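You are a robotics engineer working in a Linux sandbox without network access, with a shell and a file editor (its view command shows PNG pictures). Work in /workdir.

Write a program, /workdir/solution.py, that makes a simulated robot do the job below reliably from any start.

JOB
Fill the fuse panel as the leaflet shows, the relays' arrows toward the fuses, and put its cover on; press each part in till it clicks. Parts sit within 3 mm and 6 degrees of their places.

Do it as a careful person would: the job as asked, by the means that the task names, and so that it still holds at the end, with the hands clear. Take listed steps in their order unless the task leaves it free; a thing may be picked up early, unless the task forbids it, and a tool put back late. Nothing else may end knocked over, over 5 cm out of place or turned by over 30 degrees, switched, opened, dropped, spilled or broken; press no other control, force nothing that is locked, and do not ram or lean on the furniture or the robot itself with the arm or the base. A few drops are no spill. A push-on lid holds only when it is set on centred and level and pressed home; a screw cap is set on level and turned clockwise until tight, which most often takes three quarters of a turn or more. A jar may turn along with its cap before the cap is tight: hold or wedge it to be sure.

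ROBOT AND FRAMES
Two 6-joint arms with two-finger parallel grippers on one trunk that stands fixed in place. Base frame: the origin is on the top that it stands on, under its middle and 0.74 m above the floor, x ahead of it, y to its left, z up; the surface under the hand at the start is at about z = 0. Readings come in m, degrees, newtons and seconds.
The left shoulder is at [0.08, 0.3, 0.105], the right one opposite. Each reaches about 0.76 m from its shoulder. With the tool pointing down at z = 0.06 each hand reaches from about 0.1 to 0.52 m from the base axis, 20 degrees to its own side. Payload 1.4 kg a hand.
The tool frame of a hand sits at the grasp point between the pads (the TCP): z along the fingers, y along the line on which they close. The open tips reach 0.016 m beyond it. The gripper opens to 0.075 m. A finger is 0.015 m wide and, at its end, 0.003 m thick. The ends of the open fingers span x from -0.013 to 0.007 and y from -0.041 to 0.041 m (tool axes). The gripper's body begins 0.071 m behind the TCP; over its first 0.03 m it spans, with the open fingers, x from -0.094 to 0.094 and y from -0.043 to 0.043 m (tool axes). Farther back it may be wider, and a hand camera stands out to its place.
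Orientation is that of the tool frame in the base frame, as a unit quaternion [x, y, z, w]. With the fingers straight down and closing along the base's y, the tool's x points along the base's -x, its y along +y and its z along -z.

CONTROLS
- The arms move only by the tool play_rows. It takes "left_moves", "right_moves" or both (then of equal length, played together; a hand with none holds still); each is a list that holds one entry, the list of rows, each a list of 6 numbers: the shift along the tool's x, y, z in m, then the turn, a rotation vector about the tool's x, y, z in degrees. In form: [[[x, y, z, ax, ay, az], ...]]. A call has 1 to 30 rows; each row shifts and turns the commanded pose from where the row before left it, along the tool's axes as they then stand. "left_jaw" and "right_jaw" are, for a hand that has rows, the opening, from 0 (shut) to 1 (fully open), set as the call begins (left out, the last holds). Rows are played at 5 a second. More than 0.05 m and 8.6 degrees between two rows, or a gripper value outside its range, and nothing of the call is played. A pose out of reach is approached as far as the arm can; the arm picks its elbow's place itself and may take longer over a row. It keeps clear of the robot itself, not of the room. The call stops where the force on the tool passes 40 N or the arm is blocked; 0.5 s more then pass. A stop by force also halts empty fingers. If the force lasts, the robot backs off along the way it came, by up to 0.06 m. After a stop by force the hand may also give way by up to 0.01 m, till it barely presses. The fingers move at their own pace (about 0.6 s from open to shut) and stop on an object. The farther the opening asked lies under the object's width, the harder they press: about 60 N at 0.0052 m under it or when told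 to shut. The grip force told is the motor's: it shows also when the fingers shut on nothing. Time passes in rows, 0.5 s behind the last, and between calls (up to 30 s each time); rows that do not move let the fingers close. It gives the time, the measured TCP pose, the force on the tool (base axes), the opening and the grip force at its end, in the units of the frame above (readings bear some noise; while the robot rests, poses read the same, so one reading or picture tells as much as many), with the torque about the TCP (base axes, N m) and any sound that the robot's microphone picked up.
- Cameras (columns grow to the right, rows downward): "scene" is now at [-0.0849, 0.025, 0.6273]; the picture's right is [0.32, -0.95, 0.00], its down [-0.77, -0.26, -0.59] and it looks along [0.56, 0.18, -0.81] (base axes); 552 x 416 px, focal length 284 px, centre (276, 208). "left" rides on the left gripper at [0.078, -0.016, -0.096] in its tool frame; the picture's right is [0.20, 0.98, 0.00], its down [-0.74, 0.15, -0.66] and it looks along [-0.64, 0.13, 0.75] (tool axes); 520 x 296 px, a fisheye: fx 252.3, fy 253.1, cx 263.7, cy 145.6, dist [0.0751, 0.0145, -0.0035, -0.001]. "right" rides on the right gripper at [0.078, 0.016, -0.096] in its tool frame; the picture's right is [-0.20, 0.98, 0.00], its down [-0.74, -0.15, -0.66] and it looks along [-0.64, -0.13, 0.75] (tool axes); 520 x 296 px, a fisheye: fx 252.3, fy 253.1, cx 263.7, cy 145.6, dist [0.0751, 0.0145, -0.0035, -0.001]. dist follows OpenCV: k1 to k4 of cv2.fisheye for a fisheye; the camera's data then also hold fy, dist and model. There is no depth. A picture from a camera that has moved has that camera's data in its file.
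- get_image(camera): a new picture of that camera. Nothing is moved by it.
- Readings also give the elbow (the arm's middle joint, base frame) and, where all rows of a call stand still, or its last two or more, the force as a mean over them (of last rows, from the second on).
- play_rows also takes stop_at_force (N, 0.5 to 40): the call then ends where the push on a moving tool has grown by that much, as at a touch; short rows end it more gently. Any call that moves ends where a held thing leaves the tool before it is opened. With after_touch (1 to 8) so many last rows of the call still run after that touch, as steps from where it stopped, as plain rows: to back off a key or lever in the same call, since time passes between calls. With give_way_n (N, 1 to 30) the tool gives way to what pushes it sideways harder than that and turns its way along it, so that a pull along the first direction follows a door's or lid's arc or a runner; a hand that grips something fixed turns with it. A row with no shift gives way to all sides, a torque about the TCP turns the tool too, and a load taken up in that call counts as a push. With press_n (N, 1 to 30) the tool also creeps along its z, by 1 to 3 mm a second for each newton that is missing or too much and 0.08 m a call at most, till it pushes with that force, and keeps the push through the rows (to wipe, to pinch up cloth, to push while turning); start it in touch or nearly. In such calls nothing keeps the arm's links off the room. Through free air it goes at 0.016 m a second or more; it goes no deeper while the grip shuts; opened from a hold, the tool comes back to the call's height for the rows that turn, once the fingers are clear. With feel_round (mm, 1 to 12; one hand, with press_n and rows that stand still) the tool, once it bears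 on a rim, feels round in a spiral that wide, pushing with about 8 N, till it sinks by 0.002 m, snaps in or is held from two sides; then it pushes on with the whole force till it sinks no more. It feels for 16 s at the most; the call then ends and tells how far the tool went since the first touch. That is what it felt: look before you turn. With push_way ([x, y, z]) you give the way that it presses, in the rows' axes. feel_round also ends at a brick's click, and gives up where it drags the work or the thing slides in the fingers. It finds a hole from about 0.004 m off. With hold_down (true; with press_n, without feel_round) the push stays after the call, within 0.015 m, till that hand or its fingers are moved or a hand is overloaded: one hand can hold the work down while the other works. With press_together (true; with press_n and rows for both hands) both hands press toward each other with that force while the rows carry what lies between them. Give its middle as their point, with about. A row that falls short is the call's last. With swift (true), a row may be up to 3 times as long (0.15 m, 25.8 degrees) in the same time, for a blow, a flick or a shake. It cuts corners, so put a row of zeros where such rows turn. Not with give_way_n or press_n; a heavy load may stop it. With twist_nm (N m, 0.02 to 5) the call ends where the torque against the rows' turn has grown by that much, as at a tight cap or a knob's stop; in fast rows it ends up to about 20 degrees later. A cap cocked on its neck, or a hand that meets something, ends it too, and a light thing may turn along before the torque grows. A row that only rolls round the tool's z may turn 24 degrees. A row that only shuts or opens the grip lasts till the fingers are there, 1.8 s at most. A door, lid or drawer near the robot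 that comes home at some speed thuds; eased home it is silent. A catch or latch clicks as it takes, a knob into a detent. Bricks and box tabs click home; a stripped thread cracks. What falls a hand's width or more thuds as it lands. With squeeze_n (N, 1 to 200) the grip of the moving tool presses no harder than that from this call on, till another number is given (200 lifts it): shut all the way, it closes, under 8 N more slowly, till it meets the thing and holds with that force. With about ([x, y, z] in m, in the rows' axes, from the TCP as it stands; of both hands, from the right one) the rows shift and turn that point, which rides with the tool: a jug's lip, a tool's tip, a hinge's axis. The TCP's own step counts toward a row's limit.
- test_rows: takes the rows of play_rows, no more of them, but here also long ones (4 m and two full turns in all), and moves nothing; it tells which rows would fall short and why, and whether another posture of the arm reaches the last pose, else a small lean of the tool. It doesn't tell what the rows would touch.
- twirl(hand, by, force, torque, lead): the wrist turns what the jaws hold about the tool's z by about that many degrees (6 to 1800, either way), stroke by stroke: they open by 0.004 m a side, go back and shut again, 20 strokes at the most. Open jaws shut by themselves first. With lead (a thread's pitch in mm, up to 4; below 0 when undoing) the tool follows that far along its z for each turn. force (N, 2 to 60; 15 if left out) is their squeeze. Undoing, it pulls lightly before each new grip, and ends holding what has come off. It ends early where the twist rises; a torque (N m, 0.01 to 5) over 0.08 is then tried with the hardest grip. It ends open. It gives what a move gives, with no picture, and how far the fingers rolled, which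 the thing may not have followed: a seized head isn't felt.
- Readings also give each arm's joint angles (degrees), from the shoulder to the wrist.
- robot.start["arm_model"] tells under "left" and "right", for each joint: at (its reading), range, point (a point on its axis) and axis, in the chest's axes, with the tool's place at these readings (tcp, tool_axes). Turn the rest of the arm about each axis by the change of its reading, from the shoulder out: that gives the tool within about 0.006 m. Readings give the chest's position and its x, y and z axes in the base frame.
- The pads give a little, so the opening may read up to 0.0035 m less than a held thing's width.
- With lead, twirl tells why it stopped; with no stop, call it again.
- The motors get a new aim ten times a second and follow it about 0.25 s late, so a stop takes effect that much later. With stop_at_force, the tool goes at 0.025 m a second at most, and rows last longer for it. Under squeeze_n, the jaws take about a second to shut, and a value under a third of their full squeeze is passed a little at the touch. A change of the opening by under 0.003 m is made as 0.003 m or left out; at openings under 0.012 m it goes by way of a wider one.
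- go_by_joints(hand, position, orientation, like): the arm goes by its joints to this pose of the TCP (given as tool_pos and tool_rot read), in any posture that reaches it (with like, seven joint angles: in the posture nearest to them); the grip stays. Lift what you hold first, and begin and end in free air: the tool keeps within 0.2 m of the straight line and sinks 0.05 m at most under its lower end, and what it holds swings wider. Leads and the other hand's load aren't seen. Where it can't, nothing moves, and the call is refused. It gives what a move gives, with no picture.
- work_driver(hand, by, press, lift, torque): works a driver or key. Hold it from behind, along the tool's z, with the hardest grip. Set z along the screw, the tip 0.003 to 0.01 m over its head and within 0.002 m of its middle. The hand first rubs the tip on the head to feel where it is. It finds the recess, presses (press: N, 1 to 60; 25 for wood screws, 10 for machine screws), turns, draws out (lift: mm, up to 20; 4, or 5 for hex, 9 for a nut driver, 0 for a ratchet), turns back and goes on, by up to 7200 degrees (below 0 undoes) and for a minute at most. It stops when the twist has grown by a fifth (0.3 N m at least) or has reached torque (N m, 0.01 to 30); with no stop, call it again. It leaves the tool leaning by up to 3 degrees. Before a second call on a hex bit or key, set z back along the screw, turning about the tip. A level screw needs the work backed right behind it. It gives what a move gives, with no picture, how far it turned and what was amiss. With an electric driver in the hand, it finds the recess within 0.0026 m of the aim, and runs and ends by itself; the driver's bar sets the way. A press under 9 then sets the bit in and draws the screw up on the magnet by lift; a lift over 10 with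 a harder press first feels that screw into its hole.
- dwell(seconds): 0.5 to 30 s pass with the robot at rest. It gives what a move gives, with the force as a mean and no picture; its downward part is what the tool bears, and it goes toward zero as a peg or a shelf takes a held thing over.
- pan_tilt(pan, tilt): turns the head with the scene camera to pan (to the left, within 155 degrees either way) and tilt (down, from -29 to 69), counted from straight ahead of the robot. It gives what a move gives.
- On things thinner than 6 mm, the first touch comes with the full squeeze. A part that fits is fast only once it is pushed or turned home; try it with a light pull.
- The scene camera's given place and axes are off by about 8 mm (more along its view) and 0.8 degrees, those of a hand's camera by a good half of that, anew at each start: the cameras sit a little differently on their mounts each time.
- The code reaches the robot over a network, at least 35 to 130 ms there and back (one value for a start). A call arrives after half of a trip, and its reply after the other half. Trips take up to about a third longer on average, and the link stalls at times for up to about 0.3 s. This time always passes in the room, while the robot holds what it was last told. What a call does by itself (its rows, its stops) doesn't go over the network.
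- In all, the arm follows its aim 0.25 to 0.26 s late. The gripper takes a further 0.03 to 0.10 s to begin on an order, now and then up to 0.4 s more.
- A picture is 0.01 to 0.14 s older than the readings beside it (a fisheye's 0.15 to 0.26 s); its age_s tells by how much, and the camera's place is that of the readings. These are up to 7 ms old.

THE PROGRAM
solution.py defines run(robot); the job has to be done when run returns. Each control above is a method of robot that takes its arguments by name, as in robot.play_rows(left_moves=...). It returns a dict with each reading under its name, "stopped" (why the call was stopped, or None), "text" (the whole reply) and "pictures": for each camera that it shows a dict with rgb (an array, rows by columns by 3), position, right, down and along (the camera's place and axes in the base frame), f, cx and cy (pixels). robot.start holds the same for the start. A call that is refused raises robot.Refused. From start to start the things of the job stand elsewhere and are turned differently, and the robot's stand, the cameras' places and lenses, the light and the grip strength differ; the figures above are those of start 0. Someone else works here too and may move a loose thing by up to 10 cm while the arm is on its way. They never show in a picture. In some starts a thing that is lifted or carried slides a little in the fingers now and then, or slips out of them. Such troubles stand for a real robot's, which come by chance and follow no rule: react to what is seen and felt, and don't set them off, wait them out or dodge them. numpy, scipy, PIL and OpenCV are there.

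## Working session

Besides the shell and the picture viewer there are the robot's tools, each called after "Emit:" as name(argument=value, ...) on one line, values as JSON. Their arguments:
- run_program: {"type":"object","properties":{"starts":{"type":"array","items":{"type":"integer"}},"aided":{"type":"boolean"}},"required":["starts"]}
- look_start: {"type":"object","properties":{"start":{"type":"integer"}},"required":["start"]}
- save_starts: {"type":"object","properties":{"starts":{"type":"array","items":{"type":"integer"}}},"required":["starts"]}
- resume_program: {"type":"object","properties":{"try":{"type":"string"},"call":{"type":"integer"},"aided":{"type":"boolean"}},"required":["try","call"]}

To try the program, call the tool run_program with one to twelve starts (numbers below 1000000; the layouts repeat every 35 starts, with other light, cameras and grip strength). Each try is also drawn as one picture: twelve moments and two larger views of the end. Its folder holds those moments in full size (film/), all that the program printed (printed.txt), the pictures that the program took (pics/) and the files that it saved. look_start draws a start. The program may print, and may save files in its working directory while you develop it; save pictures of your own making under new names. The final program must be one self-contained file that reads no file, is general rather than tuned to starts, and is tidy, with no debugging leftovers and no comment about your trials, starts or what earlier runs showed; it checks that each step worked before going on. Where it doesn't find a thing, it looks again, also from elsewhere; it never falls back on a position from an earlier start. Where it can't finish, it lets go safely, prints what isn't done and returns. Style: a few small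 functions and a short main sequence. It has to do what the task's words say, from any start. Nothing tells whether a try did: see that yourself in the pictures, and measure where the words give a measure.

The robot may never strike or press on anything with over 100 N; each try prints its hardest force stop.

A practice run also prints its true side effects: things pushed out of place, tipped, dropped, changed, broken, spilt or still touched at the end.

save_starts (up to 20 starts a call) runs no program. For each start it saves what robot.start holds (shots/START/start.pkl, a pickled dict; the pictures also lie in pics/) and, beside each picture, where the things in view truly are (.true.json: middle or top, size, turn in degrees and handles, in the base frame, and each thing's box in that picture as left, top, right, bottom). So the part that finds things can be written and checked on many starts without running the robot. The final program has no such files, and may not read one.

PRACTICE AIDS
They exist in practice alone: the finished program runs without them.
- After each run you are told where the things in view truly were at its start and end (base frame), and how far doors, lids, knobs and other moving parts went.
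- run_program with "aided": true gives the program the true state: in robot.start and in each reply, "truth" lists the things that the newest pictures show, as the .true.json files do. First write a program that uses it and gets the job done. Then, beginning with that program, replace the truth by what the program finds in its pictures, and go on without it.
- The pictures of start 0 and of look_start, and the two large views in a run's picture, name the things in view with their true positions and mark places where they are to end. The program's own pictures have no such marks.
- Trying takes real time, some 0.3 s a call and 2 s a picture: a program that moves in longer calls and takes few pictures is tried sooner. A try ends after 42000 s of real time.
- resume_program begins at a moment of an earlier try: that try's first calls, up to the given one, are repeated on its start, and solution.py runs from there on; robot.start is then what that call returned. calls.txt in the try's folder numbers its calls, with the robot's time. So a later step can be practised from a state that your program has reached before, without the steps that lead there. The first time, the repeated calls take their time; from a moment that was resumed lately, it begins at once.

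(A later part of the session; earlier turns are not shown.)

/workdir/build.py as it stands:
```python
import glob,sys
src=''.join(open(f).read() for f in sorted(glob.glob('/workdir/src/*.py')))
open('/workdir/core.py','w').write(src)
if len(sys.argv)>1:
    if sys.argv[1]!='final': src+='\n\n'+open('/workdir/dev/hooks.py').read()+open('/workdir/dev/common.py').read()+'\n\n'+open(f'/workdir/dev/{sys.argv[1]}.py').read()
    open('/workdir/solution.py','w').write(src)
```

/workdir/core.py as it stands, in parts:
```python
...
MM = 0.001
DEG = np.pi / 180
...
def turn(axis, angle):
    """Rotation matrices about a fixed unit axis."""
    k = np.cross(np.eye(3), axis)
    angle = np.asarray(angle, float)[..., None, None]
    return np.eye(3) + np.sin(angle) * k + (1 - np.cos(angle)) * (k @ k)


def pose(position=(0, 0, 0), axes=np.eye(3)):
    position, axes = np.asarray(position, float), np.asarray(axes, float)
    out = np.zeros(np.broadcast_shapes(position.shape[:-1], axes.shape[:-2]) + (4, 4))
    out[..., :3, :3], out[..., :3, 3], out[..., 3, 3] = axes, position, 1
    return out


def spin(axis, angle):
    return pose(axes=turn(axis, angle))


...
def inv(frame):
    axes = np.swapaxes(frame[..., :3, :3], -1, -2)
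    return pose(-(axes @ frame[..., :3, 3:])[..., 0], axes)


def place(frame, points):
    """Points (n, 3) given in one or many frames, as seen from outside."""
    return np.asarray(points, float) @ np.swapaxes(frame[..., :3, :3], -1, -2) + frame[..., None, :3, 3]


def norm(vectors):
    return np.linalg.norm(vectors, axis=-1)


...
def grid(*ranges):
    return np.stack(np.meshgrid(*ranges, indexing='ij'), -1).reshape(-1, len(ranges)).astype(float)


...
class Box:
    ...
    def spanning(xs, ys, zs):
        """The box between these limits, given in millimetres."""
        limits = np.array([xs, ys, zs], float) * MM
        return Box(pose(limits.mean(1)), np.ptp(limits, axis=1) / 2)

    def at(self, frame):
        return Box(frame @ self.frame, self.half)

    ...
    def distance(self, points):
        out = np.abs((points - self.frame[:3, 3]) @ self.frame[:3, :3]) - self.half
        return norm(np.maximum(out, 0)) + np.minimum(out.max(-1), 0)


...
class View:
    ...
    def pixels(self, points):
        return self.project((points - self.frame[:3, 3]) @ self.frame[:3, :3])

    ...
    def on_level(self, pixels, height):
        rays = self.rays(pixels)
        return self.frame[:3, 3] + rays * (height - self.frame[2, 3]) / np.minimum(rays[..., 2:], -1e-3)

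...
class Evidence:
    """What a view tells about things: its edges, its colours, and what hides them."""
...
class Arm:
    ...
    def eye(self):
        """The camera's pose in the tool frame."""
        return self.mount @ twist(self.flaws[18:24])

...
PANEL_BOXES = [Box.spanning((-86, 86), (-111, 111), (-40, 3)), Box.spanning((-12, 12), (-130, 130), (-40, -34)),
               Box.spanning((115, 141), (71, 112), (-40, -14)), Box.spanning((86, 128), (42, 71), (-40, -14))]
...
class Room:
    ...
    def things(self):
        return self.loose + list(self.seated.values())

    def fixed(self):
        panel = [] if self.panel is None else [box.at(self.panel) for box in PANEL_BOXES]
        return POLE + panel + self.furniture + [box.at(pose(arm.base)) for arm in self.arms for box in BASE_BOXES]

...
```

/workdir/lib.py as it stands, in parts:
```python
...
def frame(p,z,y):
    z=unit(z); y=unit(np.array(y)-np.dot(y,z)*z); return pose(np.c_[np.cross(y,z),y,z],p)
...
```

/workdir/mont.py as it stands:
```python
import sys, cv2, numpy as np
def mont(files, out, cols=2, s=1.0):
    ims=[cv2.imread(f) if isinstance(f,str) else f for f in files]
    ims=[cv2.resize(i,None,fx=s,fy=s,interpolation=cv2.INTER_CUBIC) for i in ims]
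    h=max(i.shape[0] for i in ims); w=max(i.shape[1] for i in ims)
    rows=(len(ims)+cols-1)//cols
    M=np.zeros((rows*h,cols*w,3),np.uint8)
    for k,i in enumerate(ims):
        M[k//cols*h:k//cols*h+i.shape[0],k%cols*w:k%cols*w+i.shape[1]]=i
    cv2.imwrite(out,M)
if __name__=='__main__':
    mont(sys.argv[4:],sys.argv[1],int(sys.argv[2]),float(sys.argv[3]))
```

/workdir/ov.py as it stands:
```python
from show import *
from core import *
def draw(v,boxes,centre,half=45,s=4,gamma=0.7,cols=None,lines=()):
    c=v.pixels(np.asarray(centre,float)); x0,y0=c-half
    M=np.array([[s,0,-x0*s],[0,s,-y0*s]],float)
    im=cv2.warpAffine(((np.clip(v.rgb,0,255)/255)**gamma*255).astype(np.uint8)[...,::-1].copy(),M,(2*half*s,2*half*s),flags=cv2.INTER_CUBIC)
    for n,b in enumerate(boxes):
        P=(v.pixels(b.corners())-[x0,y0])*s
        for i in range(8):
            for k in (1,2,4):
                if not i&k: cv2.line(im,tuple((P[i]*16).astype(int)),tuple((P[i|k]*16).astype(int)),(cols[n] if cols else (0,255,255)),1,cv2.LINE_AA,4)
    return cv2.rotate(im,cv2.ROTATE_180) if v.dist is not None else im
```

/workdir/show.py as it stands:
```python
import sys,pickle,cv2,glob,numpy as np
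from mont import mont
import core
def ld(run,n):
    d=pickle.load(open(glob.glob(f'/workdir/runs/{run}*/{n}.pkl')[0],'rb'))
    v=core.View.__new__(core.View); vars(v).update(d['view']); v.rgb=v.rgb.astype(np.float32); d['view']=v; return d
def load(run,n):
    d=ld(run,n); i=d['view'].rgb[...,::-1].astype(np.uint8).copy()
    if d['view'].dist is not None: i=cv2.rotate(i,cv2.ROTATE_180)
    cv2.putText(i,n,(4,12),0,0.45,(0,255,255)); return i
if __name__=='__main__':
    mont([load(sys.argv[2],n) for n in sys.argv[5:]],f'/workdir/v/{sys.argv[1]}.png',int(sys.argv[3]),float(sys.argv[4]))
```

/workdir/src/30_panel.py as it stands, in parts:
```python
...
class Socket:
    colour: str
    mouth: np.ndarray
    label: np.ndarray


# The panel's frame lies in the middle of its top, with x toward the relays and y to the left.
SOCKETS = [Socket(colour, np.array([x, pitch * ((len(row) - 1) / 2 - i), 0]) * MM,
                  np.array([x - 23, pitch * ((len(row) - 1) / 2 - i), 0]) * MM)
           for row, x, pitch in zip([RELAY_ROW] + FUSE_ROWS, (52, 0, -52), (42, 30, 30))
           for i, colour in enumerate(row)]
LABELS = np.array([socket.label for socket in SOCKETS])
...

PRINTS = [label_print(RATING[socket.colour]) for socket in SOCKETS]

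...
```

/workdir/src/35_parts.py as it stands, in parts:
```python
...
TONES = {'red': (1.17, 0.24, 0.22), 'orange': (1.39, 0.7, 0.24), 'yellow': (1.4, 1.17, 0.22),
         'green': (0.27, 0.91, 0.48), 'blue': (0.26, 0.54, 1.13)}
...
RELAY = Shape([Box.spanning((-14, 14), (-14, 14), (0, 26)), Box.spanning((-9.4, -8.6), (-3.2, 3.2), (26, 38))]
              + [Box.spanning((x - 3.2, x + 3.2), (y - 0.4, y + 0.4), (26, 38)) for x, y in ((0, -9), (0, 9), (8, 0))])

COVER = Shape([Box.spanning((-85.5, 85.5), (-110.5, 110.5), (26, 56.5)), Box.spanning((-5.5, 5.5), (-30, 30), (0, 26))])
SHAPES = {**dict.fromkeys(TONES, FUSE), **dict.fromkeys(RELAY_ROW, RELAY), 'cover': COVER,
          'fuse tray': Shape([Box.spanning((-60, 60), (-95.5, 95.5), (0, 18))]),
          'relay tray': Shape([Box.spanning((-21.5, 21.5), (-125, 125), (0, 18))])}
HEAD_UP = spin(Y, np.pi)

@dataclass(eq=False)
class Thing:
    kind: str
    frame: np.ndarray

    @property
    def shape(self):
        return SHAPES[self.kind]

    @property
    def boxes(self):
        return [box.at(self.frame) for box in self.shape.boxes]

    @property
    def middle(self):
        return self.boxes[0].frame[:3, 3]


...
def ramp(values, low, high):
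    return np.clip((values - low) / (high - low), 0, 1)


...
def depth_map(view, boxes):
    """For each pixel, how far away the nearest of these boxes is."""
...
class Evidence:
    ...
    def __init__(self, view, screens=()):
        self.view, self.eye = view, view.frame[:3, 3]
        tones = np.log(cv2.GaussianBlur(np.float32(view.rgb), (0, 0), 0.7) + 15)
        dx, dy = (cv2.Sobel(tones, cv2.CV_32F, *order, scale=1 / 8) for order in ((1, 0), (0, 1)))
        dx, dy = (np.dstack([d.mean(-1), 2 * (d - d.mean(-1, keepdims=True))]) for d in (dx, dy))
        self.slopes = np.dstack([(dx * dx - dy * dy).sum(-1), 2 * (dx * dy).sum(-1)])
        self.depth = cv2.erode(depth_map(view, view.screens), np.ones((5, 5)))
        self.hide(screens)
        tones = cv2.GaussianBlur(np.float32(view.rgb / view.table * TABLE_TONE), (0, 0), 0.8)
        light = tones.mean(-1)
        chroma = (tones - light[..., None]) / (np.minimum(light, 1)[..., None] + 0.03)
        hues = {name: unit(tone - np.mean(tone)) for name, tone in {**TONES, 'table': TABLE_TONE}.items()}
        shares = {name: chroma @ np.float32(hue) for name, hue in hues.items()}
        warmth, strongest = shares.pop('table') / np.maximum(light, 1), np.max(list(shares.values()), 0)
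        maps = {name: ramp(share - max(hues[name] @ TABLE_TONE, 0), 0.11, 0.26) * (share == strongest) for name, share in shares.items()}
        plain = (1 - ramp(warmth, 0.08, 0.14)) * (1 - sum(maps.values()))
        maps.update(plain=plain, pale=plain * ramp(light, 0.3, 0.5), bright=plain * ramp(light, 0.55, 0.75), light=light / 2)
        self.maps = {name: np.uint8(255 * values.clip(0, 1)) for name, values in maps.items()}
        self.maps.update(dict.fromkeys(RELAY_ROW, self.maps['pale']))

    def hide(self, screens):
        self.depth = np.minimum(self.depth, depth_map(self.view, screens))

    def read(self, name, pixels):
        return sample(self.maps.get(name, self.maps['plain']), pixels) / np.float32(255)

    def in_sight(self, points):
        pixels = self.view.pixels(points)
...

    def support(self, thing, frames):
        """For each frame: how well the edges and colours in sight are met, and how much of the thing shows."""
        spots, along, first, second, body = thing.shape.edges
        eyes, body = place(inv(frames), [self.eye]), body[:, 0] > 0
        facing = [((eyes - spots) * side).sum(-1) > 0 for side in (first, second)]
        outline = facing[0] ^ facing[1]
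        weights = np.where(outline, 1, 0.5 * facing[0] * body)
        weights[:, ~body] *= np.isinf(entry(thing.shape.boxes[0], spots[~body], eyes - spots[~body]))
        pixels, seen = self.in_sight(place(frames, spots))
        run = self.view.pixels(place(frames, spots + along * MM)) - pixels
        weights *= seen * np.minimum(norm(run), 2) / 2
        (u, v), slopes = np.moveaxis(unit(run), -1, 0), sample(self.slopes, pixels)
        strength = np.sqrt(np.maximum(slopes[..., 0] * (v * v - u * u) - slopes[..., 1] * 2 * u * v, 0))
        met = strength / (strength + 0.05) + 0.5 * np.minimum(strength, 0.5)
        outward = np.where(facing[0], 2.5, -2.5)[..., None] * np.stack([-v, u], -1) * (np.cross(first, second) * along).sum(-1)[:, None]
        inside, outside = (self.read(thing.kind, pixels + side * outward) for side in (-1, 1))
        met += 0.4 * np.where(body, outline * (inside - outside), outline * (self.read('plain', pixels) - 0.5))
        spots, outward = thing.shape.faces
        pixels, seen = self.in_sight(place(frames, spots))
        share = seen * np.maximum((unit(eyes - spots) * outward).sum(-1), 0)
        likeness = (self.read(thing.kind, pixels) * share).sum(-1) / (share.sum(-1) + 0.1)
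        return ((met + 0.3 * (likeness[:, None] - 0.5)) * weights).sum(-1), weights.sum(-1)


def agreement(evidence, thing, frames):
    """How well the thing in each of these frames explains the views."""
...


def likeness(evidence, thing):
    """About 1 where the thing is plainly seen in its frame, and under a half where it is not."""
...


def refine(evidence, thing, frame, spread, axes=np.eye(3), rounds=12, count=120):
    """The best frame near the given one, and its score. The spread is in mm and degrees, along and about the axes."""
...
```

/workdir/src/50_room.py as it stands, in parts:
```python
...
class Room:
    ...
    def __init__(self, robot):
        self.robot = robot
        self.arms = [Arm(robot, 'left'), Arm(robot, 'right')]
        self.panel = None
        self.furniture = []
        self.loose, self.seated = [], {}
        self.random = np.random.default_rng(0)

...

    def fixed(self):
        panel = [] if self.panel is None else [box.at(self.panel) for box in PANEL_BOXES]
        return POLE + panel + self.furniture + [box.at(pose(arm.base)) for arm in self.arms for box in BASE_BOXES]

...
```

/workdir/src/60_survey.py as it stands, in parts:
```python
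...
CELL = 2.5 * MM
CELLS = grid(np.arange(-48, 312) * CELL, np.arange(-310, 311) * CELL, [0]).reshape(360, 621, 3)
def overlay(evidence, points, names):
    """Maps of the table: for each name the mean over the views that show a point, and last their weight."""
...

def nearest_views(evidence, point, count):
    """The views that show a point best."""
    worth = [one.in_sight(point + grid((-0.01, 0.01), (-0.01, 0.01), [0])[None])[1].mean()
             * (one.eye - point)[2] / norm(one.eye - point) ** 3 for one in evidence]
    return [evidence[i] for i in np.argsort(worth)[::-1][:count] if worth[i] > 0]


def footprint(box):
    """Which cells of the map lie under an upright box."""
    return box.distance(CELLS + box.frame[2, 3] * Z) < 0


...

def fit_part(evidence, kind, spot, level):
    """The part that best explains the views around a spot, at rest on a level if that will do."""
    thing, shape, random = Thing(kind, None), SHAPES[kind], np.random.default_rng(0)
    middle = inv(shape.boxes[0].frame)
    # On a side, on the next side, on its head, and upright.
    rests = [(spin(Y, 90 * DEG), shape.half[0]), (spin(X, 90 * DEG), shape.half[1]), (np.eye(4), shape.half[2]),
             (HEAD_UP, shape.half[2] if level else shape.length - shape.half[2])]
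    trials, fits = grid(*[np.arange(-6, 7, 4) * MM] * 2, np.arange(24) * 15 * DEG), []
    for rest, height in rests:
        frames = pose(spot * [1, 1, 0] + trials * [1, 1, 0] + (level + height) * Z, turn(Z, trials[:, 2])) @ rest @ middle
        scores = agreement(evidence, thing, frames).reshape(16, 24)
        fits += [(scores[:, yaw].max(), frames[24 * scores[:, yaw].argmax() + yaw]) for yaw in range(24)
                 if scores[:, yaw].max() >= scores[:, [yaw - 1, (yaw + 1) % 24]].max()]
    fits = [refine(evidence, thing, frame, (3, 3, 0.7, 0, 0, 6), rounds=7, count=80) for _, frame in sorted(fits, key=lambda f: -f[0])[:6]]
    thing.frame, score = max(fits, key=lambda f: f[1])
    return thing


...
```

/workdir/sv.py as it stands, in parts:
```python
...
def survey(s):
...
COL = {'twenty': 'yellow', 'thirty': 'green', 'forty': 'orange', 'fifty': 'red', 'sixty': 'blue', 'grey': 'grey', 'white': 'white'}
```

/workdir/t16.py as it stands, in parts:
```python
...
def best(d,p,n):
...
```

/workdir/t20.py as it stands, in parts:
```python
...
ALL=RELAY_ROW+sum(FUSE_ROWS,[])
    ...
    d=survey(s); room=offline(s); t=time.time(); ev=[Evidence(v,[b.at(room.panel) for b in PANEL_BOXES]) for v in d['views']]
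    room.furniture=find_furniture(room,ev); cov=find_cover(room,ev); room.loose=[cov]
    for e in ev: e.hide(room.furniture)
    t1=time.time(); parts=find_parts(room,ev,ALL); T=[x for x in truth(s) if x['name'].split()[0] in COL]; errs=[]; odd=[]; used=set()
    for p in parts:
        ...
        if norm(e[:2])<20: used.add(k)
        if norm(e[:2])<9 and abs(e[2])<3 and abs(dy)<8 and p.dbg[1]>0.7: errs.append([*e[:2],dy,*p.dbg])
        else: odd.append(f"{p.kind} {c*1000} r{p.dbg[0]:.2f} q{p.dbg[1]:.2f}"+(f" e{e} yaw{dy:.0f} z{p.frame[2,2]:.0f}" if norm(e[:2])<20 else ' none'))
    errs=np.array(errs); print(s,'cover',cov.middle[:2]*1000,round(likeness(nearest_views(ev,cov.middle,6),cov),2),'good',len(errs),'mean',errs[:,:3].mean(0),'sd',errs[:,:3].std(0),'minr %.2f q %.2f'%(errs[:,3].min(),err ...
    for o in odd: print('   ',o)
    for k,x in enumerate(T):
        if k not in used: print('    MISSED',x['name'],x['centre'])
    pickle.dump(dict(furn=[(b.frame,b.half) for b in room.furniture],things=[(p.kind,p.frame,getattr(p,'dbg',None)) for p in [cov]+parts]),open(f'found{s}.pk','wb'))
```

```bash
cd /workdir && python3 - <<'E'
p='/workdir/src/60_survey.py'; s=open(p).read()
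a=s.index("def fit_part")
s=s[:a]+'''def find_table(room, evidence):
    """Which cells of the map lie on the table."""
    bare, weight = overlay(evidence, CELLS, ['bare'])
    bare = cv2.morphologyEx(np.uint8((bare > 0.7) & (weight > 1e-3)), cv2.MORPH_OPEN, np.ones((15, 15)))
    near = Box.spanning((-250, 200), (-450, 450), (0, 1)).at(room.panel)
    _, patches = cv2.connectedComponents(bare | footprint(near))
    ours = patches == patches[footprint(near)][0]
    return cv2.fillConvexPoly(np.zeros_like(bare), cv2.convexHull(cv2.findNonZero(np.uint8(ours))), 1) > 0


def fit_part(evidence, kind, spot, level):
    """The part at rest on a level that best explains one view around a spot."""
    thing, shape = Thing(kind, None), SHAPES[kind]
    # On a side, on the next side, on its head, and upright.
    rests = [(spin(Y, 90 * DEG), shape.half[0]), (spin(X, 90 * DEG), shape.half[1]), (np.eye(4), shape.half[2]),
             (HEAD_UP, shape.half[2] if level else shape.length - shape.half[2])]
    trials, fits = grid(*[np.arange(-7, 8, 3.5) * MM] * 2, np.arange(24) * 15 * DEG), []
    for rest, height in rests:
        middle = (level + height) * Z + evidence.view.on_level(evidence.view.pixels(spot), level + height) * [1, 1, 0]
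        frames = pose(middle + trials * [1, 1, 0], turn(Z, trials[:, 2])) @ rest @ inv(shape.boxes[0].frame)
        scores = agreement([evidence], thing, frames).reshape(-1, 24)
        fits += [(scores[:, yaw].max(), frames[24 * scores[:, yaw].argmax() + yaw]) for yaw in range(24)
                 if scores[:, yaw].max() >= scores[:, [yaw - 1, (yaw + 1) % 24]].max()]
    fits = [refine([evidence], thing, frame, (2.5, 2.5, 0, 0, 0, 6), rounds=6, count=60) for _, frame in sorted(fits, key=lambda f: -f[0])[:8]]
    thing.frame, thing.score = max(fits, key=lambda f: f[1])
    thing.likeness = likeness([evidence], thing)
    return thing


def find_parts(room, evidence, wanted):
    """Parts of the wanted kinds that show in the views and are not known yet."""
    levels = np.zeros(CELLS.shape[:2])
    for box in room.fixed():
        levels = np.maximum(levels, footprint(box) * (box.frame[2, 3] + box.half[2]))
    offsets = norm(grid(*[np.arange(-12, 13) * CELL] * 2)).reshape(25, 25)
    disc, ring = (np.float32(mask / mask.sum()) for mask in (offsets < 9 * MM, (offsets > 24 * MM) & (offsets < 30 * MM)))
    *charts, weight = overlay(evidence, CELLS + (levels + 8 * MM)[..., None] * Z, list(TONES))
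    charts = dict(zip(TONES, charts), grey=overlay(evidence, CELLS + (levels + 25 * MM)[..., None] * Z, ['bright'])[0])
    charts['grey'] *= ~footprint(Box(room.panel @ PANEL_BOXES[2].frame, PANEL_BOXES[2].half + 5 * MM))
    free, found = room.table & (cv2.dilate(levels, np.ones((7, 7))) < 0.05) & (weight > 1e-3), []
    for kind, chart in charts.items():
        count = sum(SHAPES[one] is RELAY if kind == 'grey' else one == kind for one in wanted)
        scores, fits = free * cv2.filter2D(np.float32(chart), -1, disc - ring), []
        for thing in room.things() + found:
            scores *= ~footprint(Box(thing.boxes[0].frame, thing.shape.half + 6 * MM))
        while scores.max() > 0.15 and sum(thing.likeness > 0.9 for thing in fits) < count > (len(fits) - 3) / 2:
            cell = np.unravel_index(scores.argmax(), scores.shape)
            blob = (norm(CELLS - CELLS[cell]) < 17 * MM) * chart
            spot = (blob[..., None] * CELLS).sum((0, 1)) / blob.sum() + (levels[cell] + (25 if kind == 'grey' else 8) * MM) * Z
            tries = []
            for view in nearest_views(evidence, spot, 3):
                if not any(thing.likeness > 1 for thing in tries):
                    tries.append(fit_part(view, kind, spot, levels[cell]))
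            if tries:
                fits.append(max(tries, key=lambda thing: thing.score)); fits[-1].dbg = (scores[cell], fits[-1].likeness)
                scores *= fits[-1].boxes[0].distance(CELLS + fits[-1].middle[2] * Z) > 6 * MM
            scores *= norm(CELLS - CELLS[cell]) > 14 * MM
        found += sorted(fits, key=lambda thing: -thing.score)[:count]
    return found
'''
s=s.replace('''    return box.distance(CELLS + box.frame[2, 3] * Z) < 0
''','''    mask = np.zeros(CELLS.shape[:2], np.uint8)
    corners = (box.corners() - CELLS[0, 0])[:, 1::-1] / CELL
    return cv2.fillConvexPoly(mask, cv2.convexHull(np.int32(corners * 16)), 1, shift=4) > 0
''').replace("lie under an upright box","lie under a box")
s=s.replace("scores *= fits[-1].boxes[0].distance(CELLS + fits[-1].middle[2] * Z) > 6 * MM","scores *= ~footprint(Box(fits[-1].boxes[0].frame, fits[-1].shape.half + 6 * MM))")
open(p,'w').write(s)
p='/workdir/src/35_parts.py'; s=open(p).read()
s=s.replace("maps.update(plain=plain, pale","maps.update(bare=1 - plain - sum(maps.values()), plain=plain, pale")
open(p,'w').write(s)
p='/workdir/t20.py'; s=open(p).read()
s=s.replace("room.loose=[cov]","room.loose=[cov]; room.table=find_table(room,ev)")
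s=s.replace('''    for o in odd: print('   ',o)
    for k,x in enumerate(T):
        if k not in used: print('    MISSED',x['name'],x['centre'])''','''    print('   ',*odd[:5],*[('MISSED',x['name'][:8],x['centre'][:2]) for k,x in enumerate(T) if k not in used][:4],sep=' | ')''')
s=s.replace("'cover',cov.middle[:2]*1000,round(likeness(nearest_views(ev,cov.middle,6),cov),2),","").replace("'mean',errs[:,:3].mean(0),","").replace("{c*1000}","{(c*1000).astype(int)}").replace("and abs(dy)<8 and p.dbg[1]>0.7","and abs(dy)<8 and p.dbg[1]>0.6")
open(p,'w').write(s)
E
python3 build.py; (python3 t20.py 0 3 7 9 12 > a.txt 2>&1 &  python3 t20.py 17 19 20 27 31 32 > b.txt 2>&1; wait); cat a.txt b.txt | sed 's/  */ /g' | cut -c1-420
```

```text
0 good 16 sd [2.6 2.3 0.5] minr 0.61 q 0.81 t 5 19
 | green [171 411 4] r1.00 q1.13 none
3 good 15 sd [1.2 1.8 1.1] minr 0.56 q 0.74 t 6 17
 | yellow [181 410 4] r1.00 q1.21 none | grey [532 112 14] r0.74 q0.64 none | ('MISSED', 'grey rel', [0.159, -0.207])
7 good 13 sd [3.9 3.1 1.2] minr 0.58 q 0.84 t 6 17
 | red [ 426 -123 17] r0.62 q0.93 e[ 1.6 -11.1 -3.9] yaw-170 z-1 | yellow [138 -37 4] r0.94 q1.29 e[ 7.3 9. -0.5] yaw-1 z0 | grey [ 321 -276 56] r0.87 q0.81 none | grey [ 131 -366 14] r0.93 q0.76 none | ('MISSED', 'grey rel', [0.152, -0.173])
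9 good 15 sd [2.1 1.8 1.5] minr 0.75 q 0.79 t 5 16
 | grey [ 403 -269 61] r0.57 q0.80 none | grey [ 490 -301 14] r0.99 q0.82 e[ 4.6 -8.7 0. ] yaw0 z0
12 good 15 sd [2.2 3.3 1.2] minr 0.72 q 0.83 t 6 18
 | grey [361 -7 14] r0.94 q0.78 none | grey [310 60 19] r0.87 q0.79 e[-1.6 -2.4 1. ] yaw88 z-1
17 good 13 sd [2.2 1.6 1.1] minr 0.75 q 0.81 t 6 16
 | yellow [144 450 4] r1.00 q1.19 e[-0.4 0.1 -0.5] yaw134 z0 | green [441 379 4] r0.91 q1.26 none | blue [425 301 4] r0.98 q1.08 e[-0.2 -1.4 -4.5] yaw166 z0 | grey [104 -10 14] r0.94 q0.86 none | ('MISSED', 'thirty a', [0.435, 0.433])
19 good 15 sd [3.5 2.1 0.9] minr 0.77 q 0.75 t 5 18
 | yellow [258 -16 4] r0.98 q1.26 e[ 1.3 2.8 -4.5] yaw-179 z0 | grey [ 3 -496 14] r1.00 q0.88 none
20 good 14 sd [1.6 2. 0.8] minr 0.67 q 0.81 t 6 18
 | red [429 200 14] r0.69 q1.10 e[ 3.3 -0.3 -0.4] yaw90 z0 | orange [179 363 4] r0.97 q1.12 none | green [304 370 35] r0.93 q0.97 e[ 1.9 -1.8 10.1] yaw90 z1 | ('MISSED', 'white re', [0.487, 0.098])
27 good 16 sd [1.9 2.1 1.3] minr 0.77 q 0.75 t 6 16
 | grey [ 289 -485 14] r0.97 q0.84 none
31 good 12 sd [1.8 2.7 1.5] minr 0.56 q 0.84 t 5 16
 | orange [335 -6 4] r0.99 q1.03 e[ 5.7 0.3 -2.5] yaw58 z0 | yellow [402 -25 4] r0.96 q1.21 e[ 6. -5. -0.5] yaw-103 z0 | grey [ 440 -216 14] r0.91 q0.80 none | grey [-83 179 14] r0.75 q0.88 none | grey [ 3 37 54] r0.68 q0.66 none | ('MISSED', 'grey rel', [0.114, -0.155]) | ('MISSED', 'grey rel', [0.337, -0.289])
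32 good 14 sd [1.7 2.3 1.2] minr 0.85 q 0.80 t 6 17
 | grey [ 134 -347 14] r0.89 q0.80 none | grey [764 340 14] r0.77 q0.75 none | grey [448 -56 19] r0.87 q0.96 e[ 7.8 -3.1 5. ] yaw-149 z1 | ('MISSED', 'grey rel', [0.167, -0.16])
```

```bash
cd /workdir && cat > t21.py <<'E'
from sv import *
from ov import draw
ims=[]
for s,p in [(3,(.159,-.207)),(7,(.152,-.173)),(20,(.487,.098)),(31,(.114,-.155)),(31,(.337,-.289)),(32,(.167,-.16)),(32,(.445,-.055)),(17,(.144,.45)),(31,(.4,-.023)),(7,(.321,-.276)),(31,(-.083,.179)),(12,(.31,.06))]:
    d=survey(s); f=pickle.load(open(f'found{s}.pk','rb')); p=np.r_[p,0.02]; ev=[Evidence(v,[b.at(d['panel']) for b in PANEL_BOXES] if p[0]!=.321 else []) for v in d['views'] if norm(v.frame[:3,3]-p)<.4]
    th=[Thing(k,F) for k,F,_ in f['things'][1:]]; th=[t for t in th if norm(t.middle[:2]-p[:2])<.02]
    for e in nearest_views(ev,p,2):
        im=draw(e.view,sum([t.boxes for t in th],[]),p,30,3,0.8); px=e.view.pixels(p+[0,0,.006])[None,None]; cv2.putText(im,'%d b%.1f p%.1f l%.2f'%(s,*[e.read(n,px)[0,0]*k for n,k in (('bright',1),('plain',1),('light',2))]),(2,12),0,.4,(255,255,0)); ims.append(im)
mont(ims,'v/a.png',6,1)
E
rm -f v/a.png; python3 t21.py
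```

```text
(no output)
```

View /workdir/v/a.png

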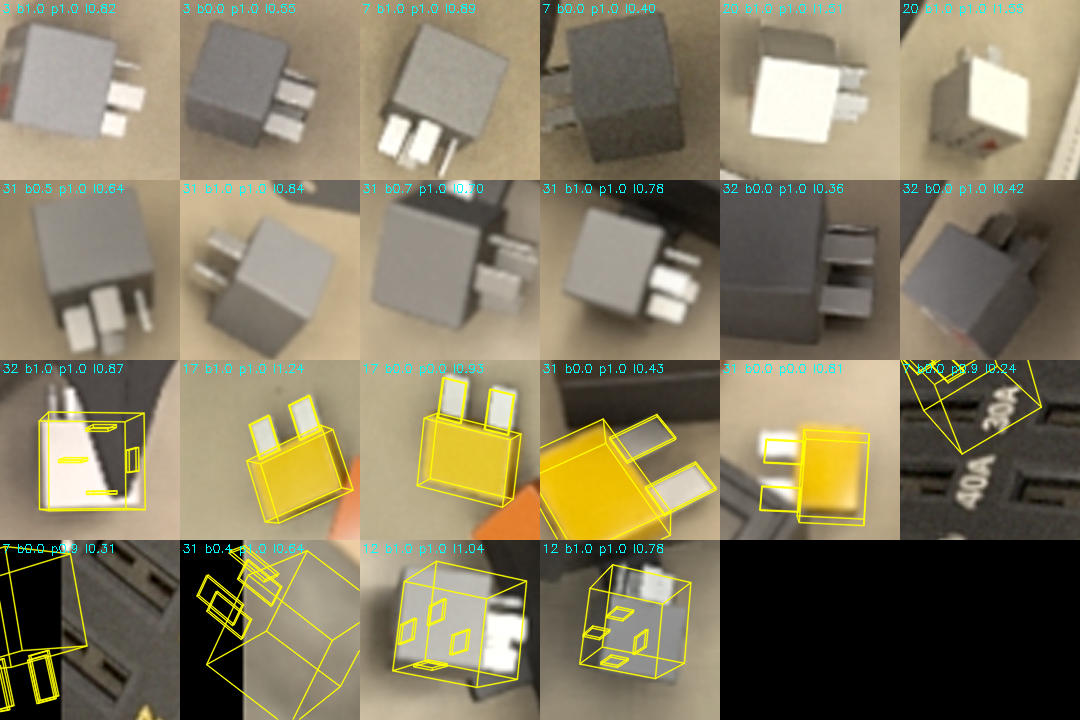

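```bash
cd /workdir && python3 - <<'E'
p='/workdir/src/35_parts.py'; s=open(p).read()
s=s.replace('''        self.depth = cv2.erode(depth_map(view, view.screens), np.ones((5, 5)))
        self.hide(screens)
''','''        known = depth_map(view, screens)
        self.depth = np.minimum(known, cv2.erode(depth_map(view, view.screens), np.ones((5, 5))))
''')
s=s.replace('''        maps.update(bare=1 - plain - sum(maps.values()), plain=plain, pale=plain * ramp(light, 0.3, 0.5), bright=plain * ramp(light, 0.55, 0.75), light=light / 2)
''','''        pale = plain * np.where(cv2.erode(known, np.ones((7, 7))) < 9, ramp(light, 0.55, 0.75), ramp(light, 0.1, 0.25))
        maps.update(bare=1 - plain - sum(maps.values()), plain=plain, pale=pale, light=light / 2)
''')
s=s.replace('''    def hide(self, screens):
        self.depth = np.minimum(self.depth, depth_map(self.view, screens))

''','')
s=s.replace('''        return ((met + 0.3 * (likeness[:, None] - 0.5)) * weights).sum(-1), weights.sum(-1)
''','''        total = ((met + 0.3 * (likeness[:, None] - 0.5)) * weights).sum(-1)
        if thing.shape is RELAY:
            pixels, seen = self.in_sight(place(frames, ARROW))
            total += 2 * (seen * self.read('red', pixels)).sum(-1) * (eyes[:, 0, 2] < 0)
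        return total, weights.sum(-1)
''')
s=s.replace("COVER = Shape","ARROW = np.array([[7, 0, 0], [6, -1.5, 0], [6, 1.5, 0], [9, 0, 0]]) * MM\nCOVER = Shape")
s=s.replace('''    frame: np.ndarray

    @property
    def shape''','''    frame: np.ndarray
    likeness: float = 0
    score: float = 0

    @property
    def shape''')
open(p,'w').write(s)

p='/workdir/src/60_survey.py'; s=open(p).read()
a=s.index("def nearest_views"); b=s.index("def footprint")
s=s[:a]+'''def nearest_views(evidence, point, count):
    """The views that show a point best."""
    around = point + grid(*[(-0.02, 0, 0.02)] * 2, [0])[None]
    worth = [one.in_sight(around)[1].mean() ** 3 * (one.eye - point)[2] / norm(one.eye - point) ** 3 for one in evidence]
    return [evidence[i] for i in np.argsort(worth)[::-1][:count] if worth[i] > 0]


'''+s[b:]
a=s.index("def find_parts")
s=s[:a]+'''def fit_leaning(evidence, thing):
    """Let a part take any attitude, if that explains several views much better than a rest does."""
    random, body = np.random.default_rng(0), inv(thing.shape.boxes[0].frame)
    middle = thing.middle
    trials = pose(middle + random.normal(0, 4 * MM, (6000, 3)), Rotation.random(6000, random_state=0).as_matrix()) @ body
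    scores = np.concatenate([agreement(evidence, thing, frames) for frames in np.split(trials, 6)])
    fits = [refine(evidence, thing, frame, (3, 3, 3, 12, 12, 12), rounds=8) for frame in [thing.frame, *trials[np.argsort(-scores)[:9]]]]
    frame, score = refine(evidence, thing, max(fits, key=lambda f: f[1])[0], (2, 2, 2, 5, 5, 5))
    resting, least = refine(evidence, thing, thing.frame, (2, 2, 1, 0, 0, 4))
    thing.frame = frame if score > least + 0.15 * abs(least) else resting


def relay_kind(evidence, thing):
    """Grey or white, by how light a relay's upper face is against the table around it."""
    spots, outward = thing.shape.faces
    upper = place(thing.frame, spots)[np.argsort(-outward @ thing.frame[2, :3])[:4]]
    angles = np.arange(24) * 15 * DEG
    pixels, seen = evidence.in_sight((thing.middle * [1, 1, 0] + 0.045 * turn(Z, angles) @ X)[None])
    bare = seen * evidence.read('bare', pixels) > 0.5
    table = np.median(evidence.read('light', pixels)[bare]) if bare.sum() > 3 else 0.45
    return 'white' if np.median(evidence.read('light', evidence.view.pixels(upper[None]))) > 1.12 * table else 'grey'


def family(kind):
    return 'grey' if kind == 'white' else kind


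def find_parts(room, evidence, area=True):
    """Add to the room the missing parts that the views show in an area of the map."""
    levels = np.zeros(CELLS.shape[:2])
    for box in room.fixed():
        levels = np.maximum(levels, footprint(box) * (box.frame[2, 3] + box.half[2]))
    offsets = norm(grid(*[np.arange(-12, 13) * CELL] * 2)).reshape(25, 25)
    disc, ring = (np.float32(mask / mask.sum()) for mask in (offsets < 9 * MM, (offsets > 24 * MM) & (offsets < 30 * MM)))
    *charts, weight = overlay(evidence, CELLS + (levels + 8 * MM)[..., None] * Z, list(TONES))
    charts = dict(zip(TONES, charts), grey=overlay(evidence, CELLS + (levels + 22 * MM)[..., None] * Z, ['pale'])[0])
    free = room.table & area & (cv2.dilate(levels, np.ones((9, 9))) < 0.05) & (weight > 1e-3)
    for kind, chart in charts.items():
        count = sum(family(socket.kind) == kind for socket in SOCKETS) - sum(family(thing.kind) == kind for thing in room.things())
        scores, fits = free * cv2.filter2D(np.float32(chart), -1, disc - ring), []
        for box in [thing.boxes[0] for thing in room.things()] + [PANEL_BOXES[2].at(room.panel)] * (kind == 'grey'):
            scores *= ~footprint(Box(box.frame, box.half + 5 * MM))
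        while scores.max() > 0.2 and sum(thing.likeness > 0.95 for thing in fits) < count > (len(fits) - 3) / 2:
            cell = np.unravel_index(scores.argmax(), scores.shape)
            blob = (norm(CELLS - CELLS[cell]) < 17 * MM) * chart
            spot = (blob[..., None] * CELLS).sum((0, 1)) / blob.sum() + (levels[cell] + (22 if kind == 'grey' else 8) * MM) * Z
            tries = []
            for view in nearest_views(evidence, spot, 3):
                if not any(thing.likeness > 0.95 for thing in tries):
                    tries.append(fit_part(view, kind, spot, levels[cell]))
            if tries:
                fits.append(max(tries, key=lambda thing: thing.score))
                fits[-1].score *= scores[cell] / (1 + room.setbacks_at(spot))
                scores *= ~footprint(Box(fits[-1].boxes[0].frame, fits[-1].shape.half + 6 * MM))
            scores *= norm(CELLS - CELLS[cell]) > 14 * MM
        room.loose += [thing for thing in sorted(fits, key=lambda thing: -thing.score) if thing.likeness > 0.62][:count]
'''
s=s.replace('''    thing.likeness = likeness([evidence], thing)
    return thing
''','''    thing.likeness = likeness([evidence], thing)
    if shape is RELAY:
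        thing.kind = relay_kind(evidence, thing)
    return thing
''')
open(p,'w').write(s)
p='/workdir/src/30_panel.py'; s=open(p).read()
s=s.replace("    colour: str","    kind: str").replace("socket.colour","socket.kind").replace("Socket(colour,","Socket(kind,").replace("for i, colour in","for i, kind in").replace("@dataclass\nclass Socket","@dataclass(eq=False)\nclass Socket")
open(p,'w').write(s)
p='/workdir/src/50_room.py'; s=open(p).read()
s=s.replace("        self.loose, self.seated = [], {}\n","        self.loose, self.seated, self.setbacks = [], {}, []\n")
s=s.replace("    def fixed(self):","    def setbacks_at(self, spot):\n        return sum(norm((spot - other)[:2]) < 22 * MM for other in self.setbacks)\n\n    def fixed(self):")
open(p,'w').write(s)
p='/workdir/t20.py'; s=open(p).read()
s=s.replace("    for e in ev: e.hide(room.furniture)\n","    ev=[Evidence(v,room.fixed()) for v in d['views']]\n").replace("parts=find_parts(room,ev,ALL);","find_parts(room,ev); parts=room.loose[1:]; [setattr(p,'dbg',(p.score,p.likeness)) for p in parts];")
s=s.replace("and abs(dy)<8 and p.dbg[1]>0.6","and (abs(dy)<8 or p.likeness>1.1) and p.kind==COL[x['name'].split()[0]]").replace("{p.dbg[0]:.2f}","{p.dbg[0]:.0f}").replace("dict(furn=","dict(table=room.table,furn=").replace("'sd',errs[:,:3].std(0),","")
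open(p,'w').write(s)
E
python3 build.py; (python3 t20.py 0 3 7 9 12 > a.txt 2>&1 &  python3 t20.py 17 19 20 27 31 32 > b.txt 2>&1; wait); cat a.txt b.txt | sed 's/  */ /g' | cut -c1-330
```

```text
0 good 15 minr 12.91 q 0.82 t 7 17
 | green [173 409 4] r24 q1.19 none | grey [116 23 14] r14 q0.90 e[1.1 0.3 0. ] yaw0 z0
3 good 16 minr 9.35 q 0.75 t 8 16
 | yellow [181 410 4] r28 q1.21 none
7 good 15 minr 12.51 q 0.84 t 7 16
 | red [ 427 -121 14] r4 q0.97 e[ 2.8 -9.1 -6.4] yaw-106 z0 | white [ 131 -367 14] r9 q0.76 none
9 good 15 minr 13.72 q 0.79 t 7 16
 | white [ 490 -301 14] r16 q0.82 e[ 4.5 -8.5 0. ] yaw-0 z0 | white [ 233 -327 14] r10 q0.83 none
12 good 15 minr 13.37 q 0.85 t 8 16
 | white [364 -8 14] r15 q0.90 none | grey [313 56 14] r12 q0.86 e[ 1.8 -6.7 -4. ] yaw177 z0
17 good 14 minr 13.52 q 0.83 t 7 16
 | green [441 379 4] r29 q1.26 none | blue [425 301 4] r15 q1.08 e[-0.2 -1.4 -4.5] yaw166 z0 | white [104 -10 14] r16 q0.85 none | ('MISSED', 'thirty a', [0.435, 0.433])
19 good 15 minr 7.08 q 0.75 t 7 15
 | yellow [258 -16 4] r26 q1.26 e[ 1.3 2.8 -4.5] yaw-179 z0 | white [ 3 -496 14] r16 q0.88 none
20 good 15 minr 10.06 q 0.74 t 7 15
 | orange [179 363 4] r21 q1.12 none | green [304 370 35] r16 q0.97 e[ 1.9 -1.8 10.1] yaw90 z1
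27 good 16 minr 7.93 q 0.73 t 8 15
 | white [ 289 -485 14] r15 q0.84 none
31 good 14 minr 8.88 q 0.84 t 8 18
 | orange [335 -6 4] r17 q1.03 e[ 5.7 0.3 -2.5] yaw58 z0 | white [ 440 -216 14] r12 q0.80 none | grey [ 338 -289 14] r12 q0.80 e[ 1.2 -0.6 -4. ] yaw92 z0
32 good 14 minr 14.87 q 0.75 t 7 16
 | grey [ 133 -347 14] r13 q0.77 none | white [226 -91 19] r11 q0.73 e[3.4 6.6 5. ] yaw-81 z1 | white [ 755 -134 19] r7 q0.83 none | ('MISSED', 'white re', [0.441, -0.053])
```

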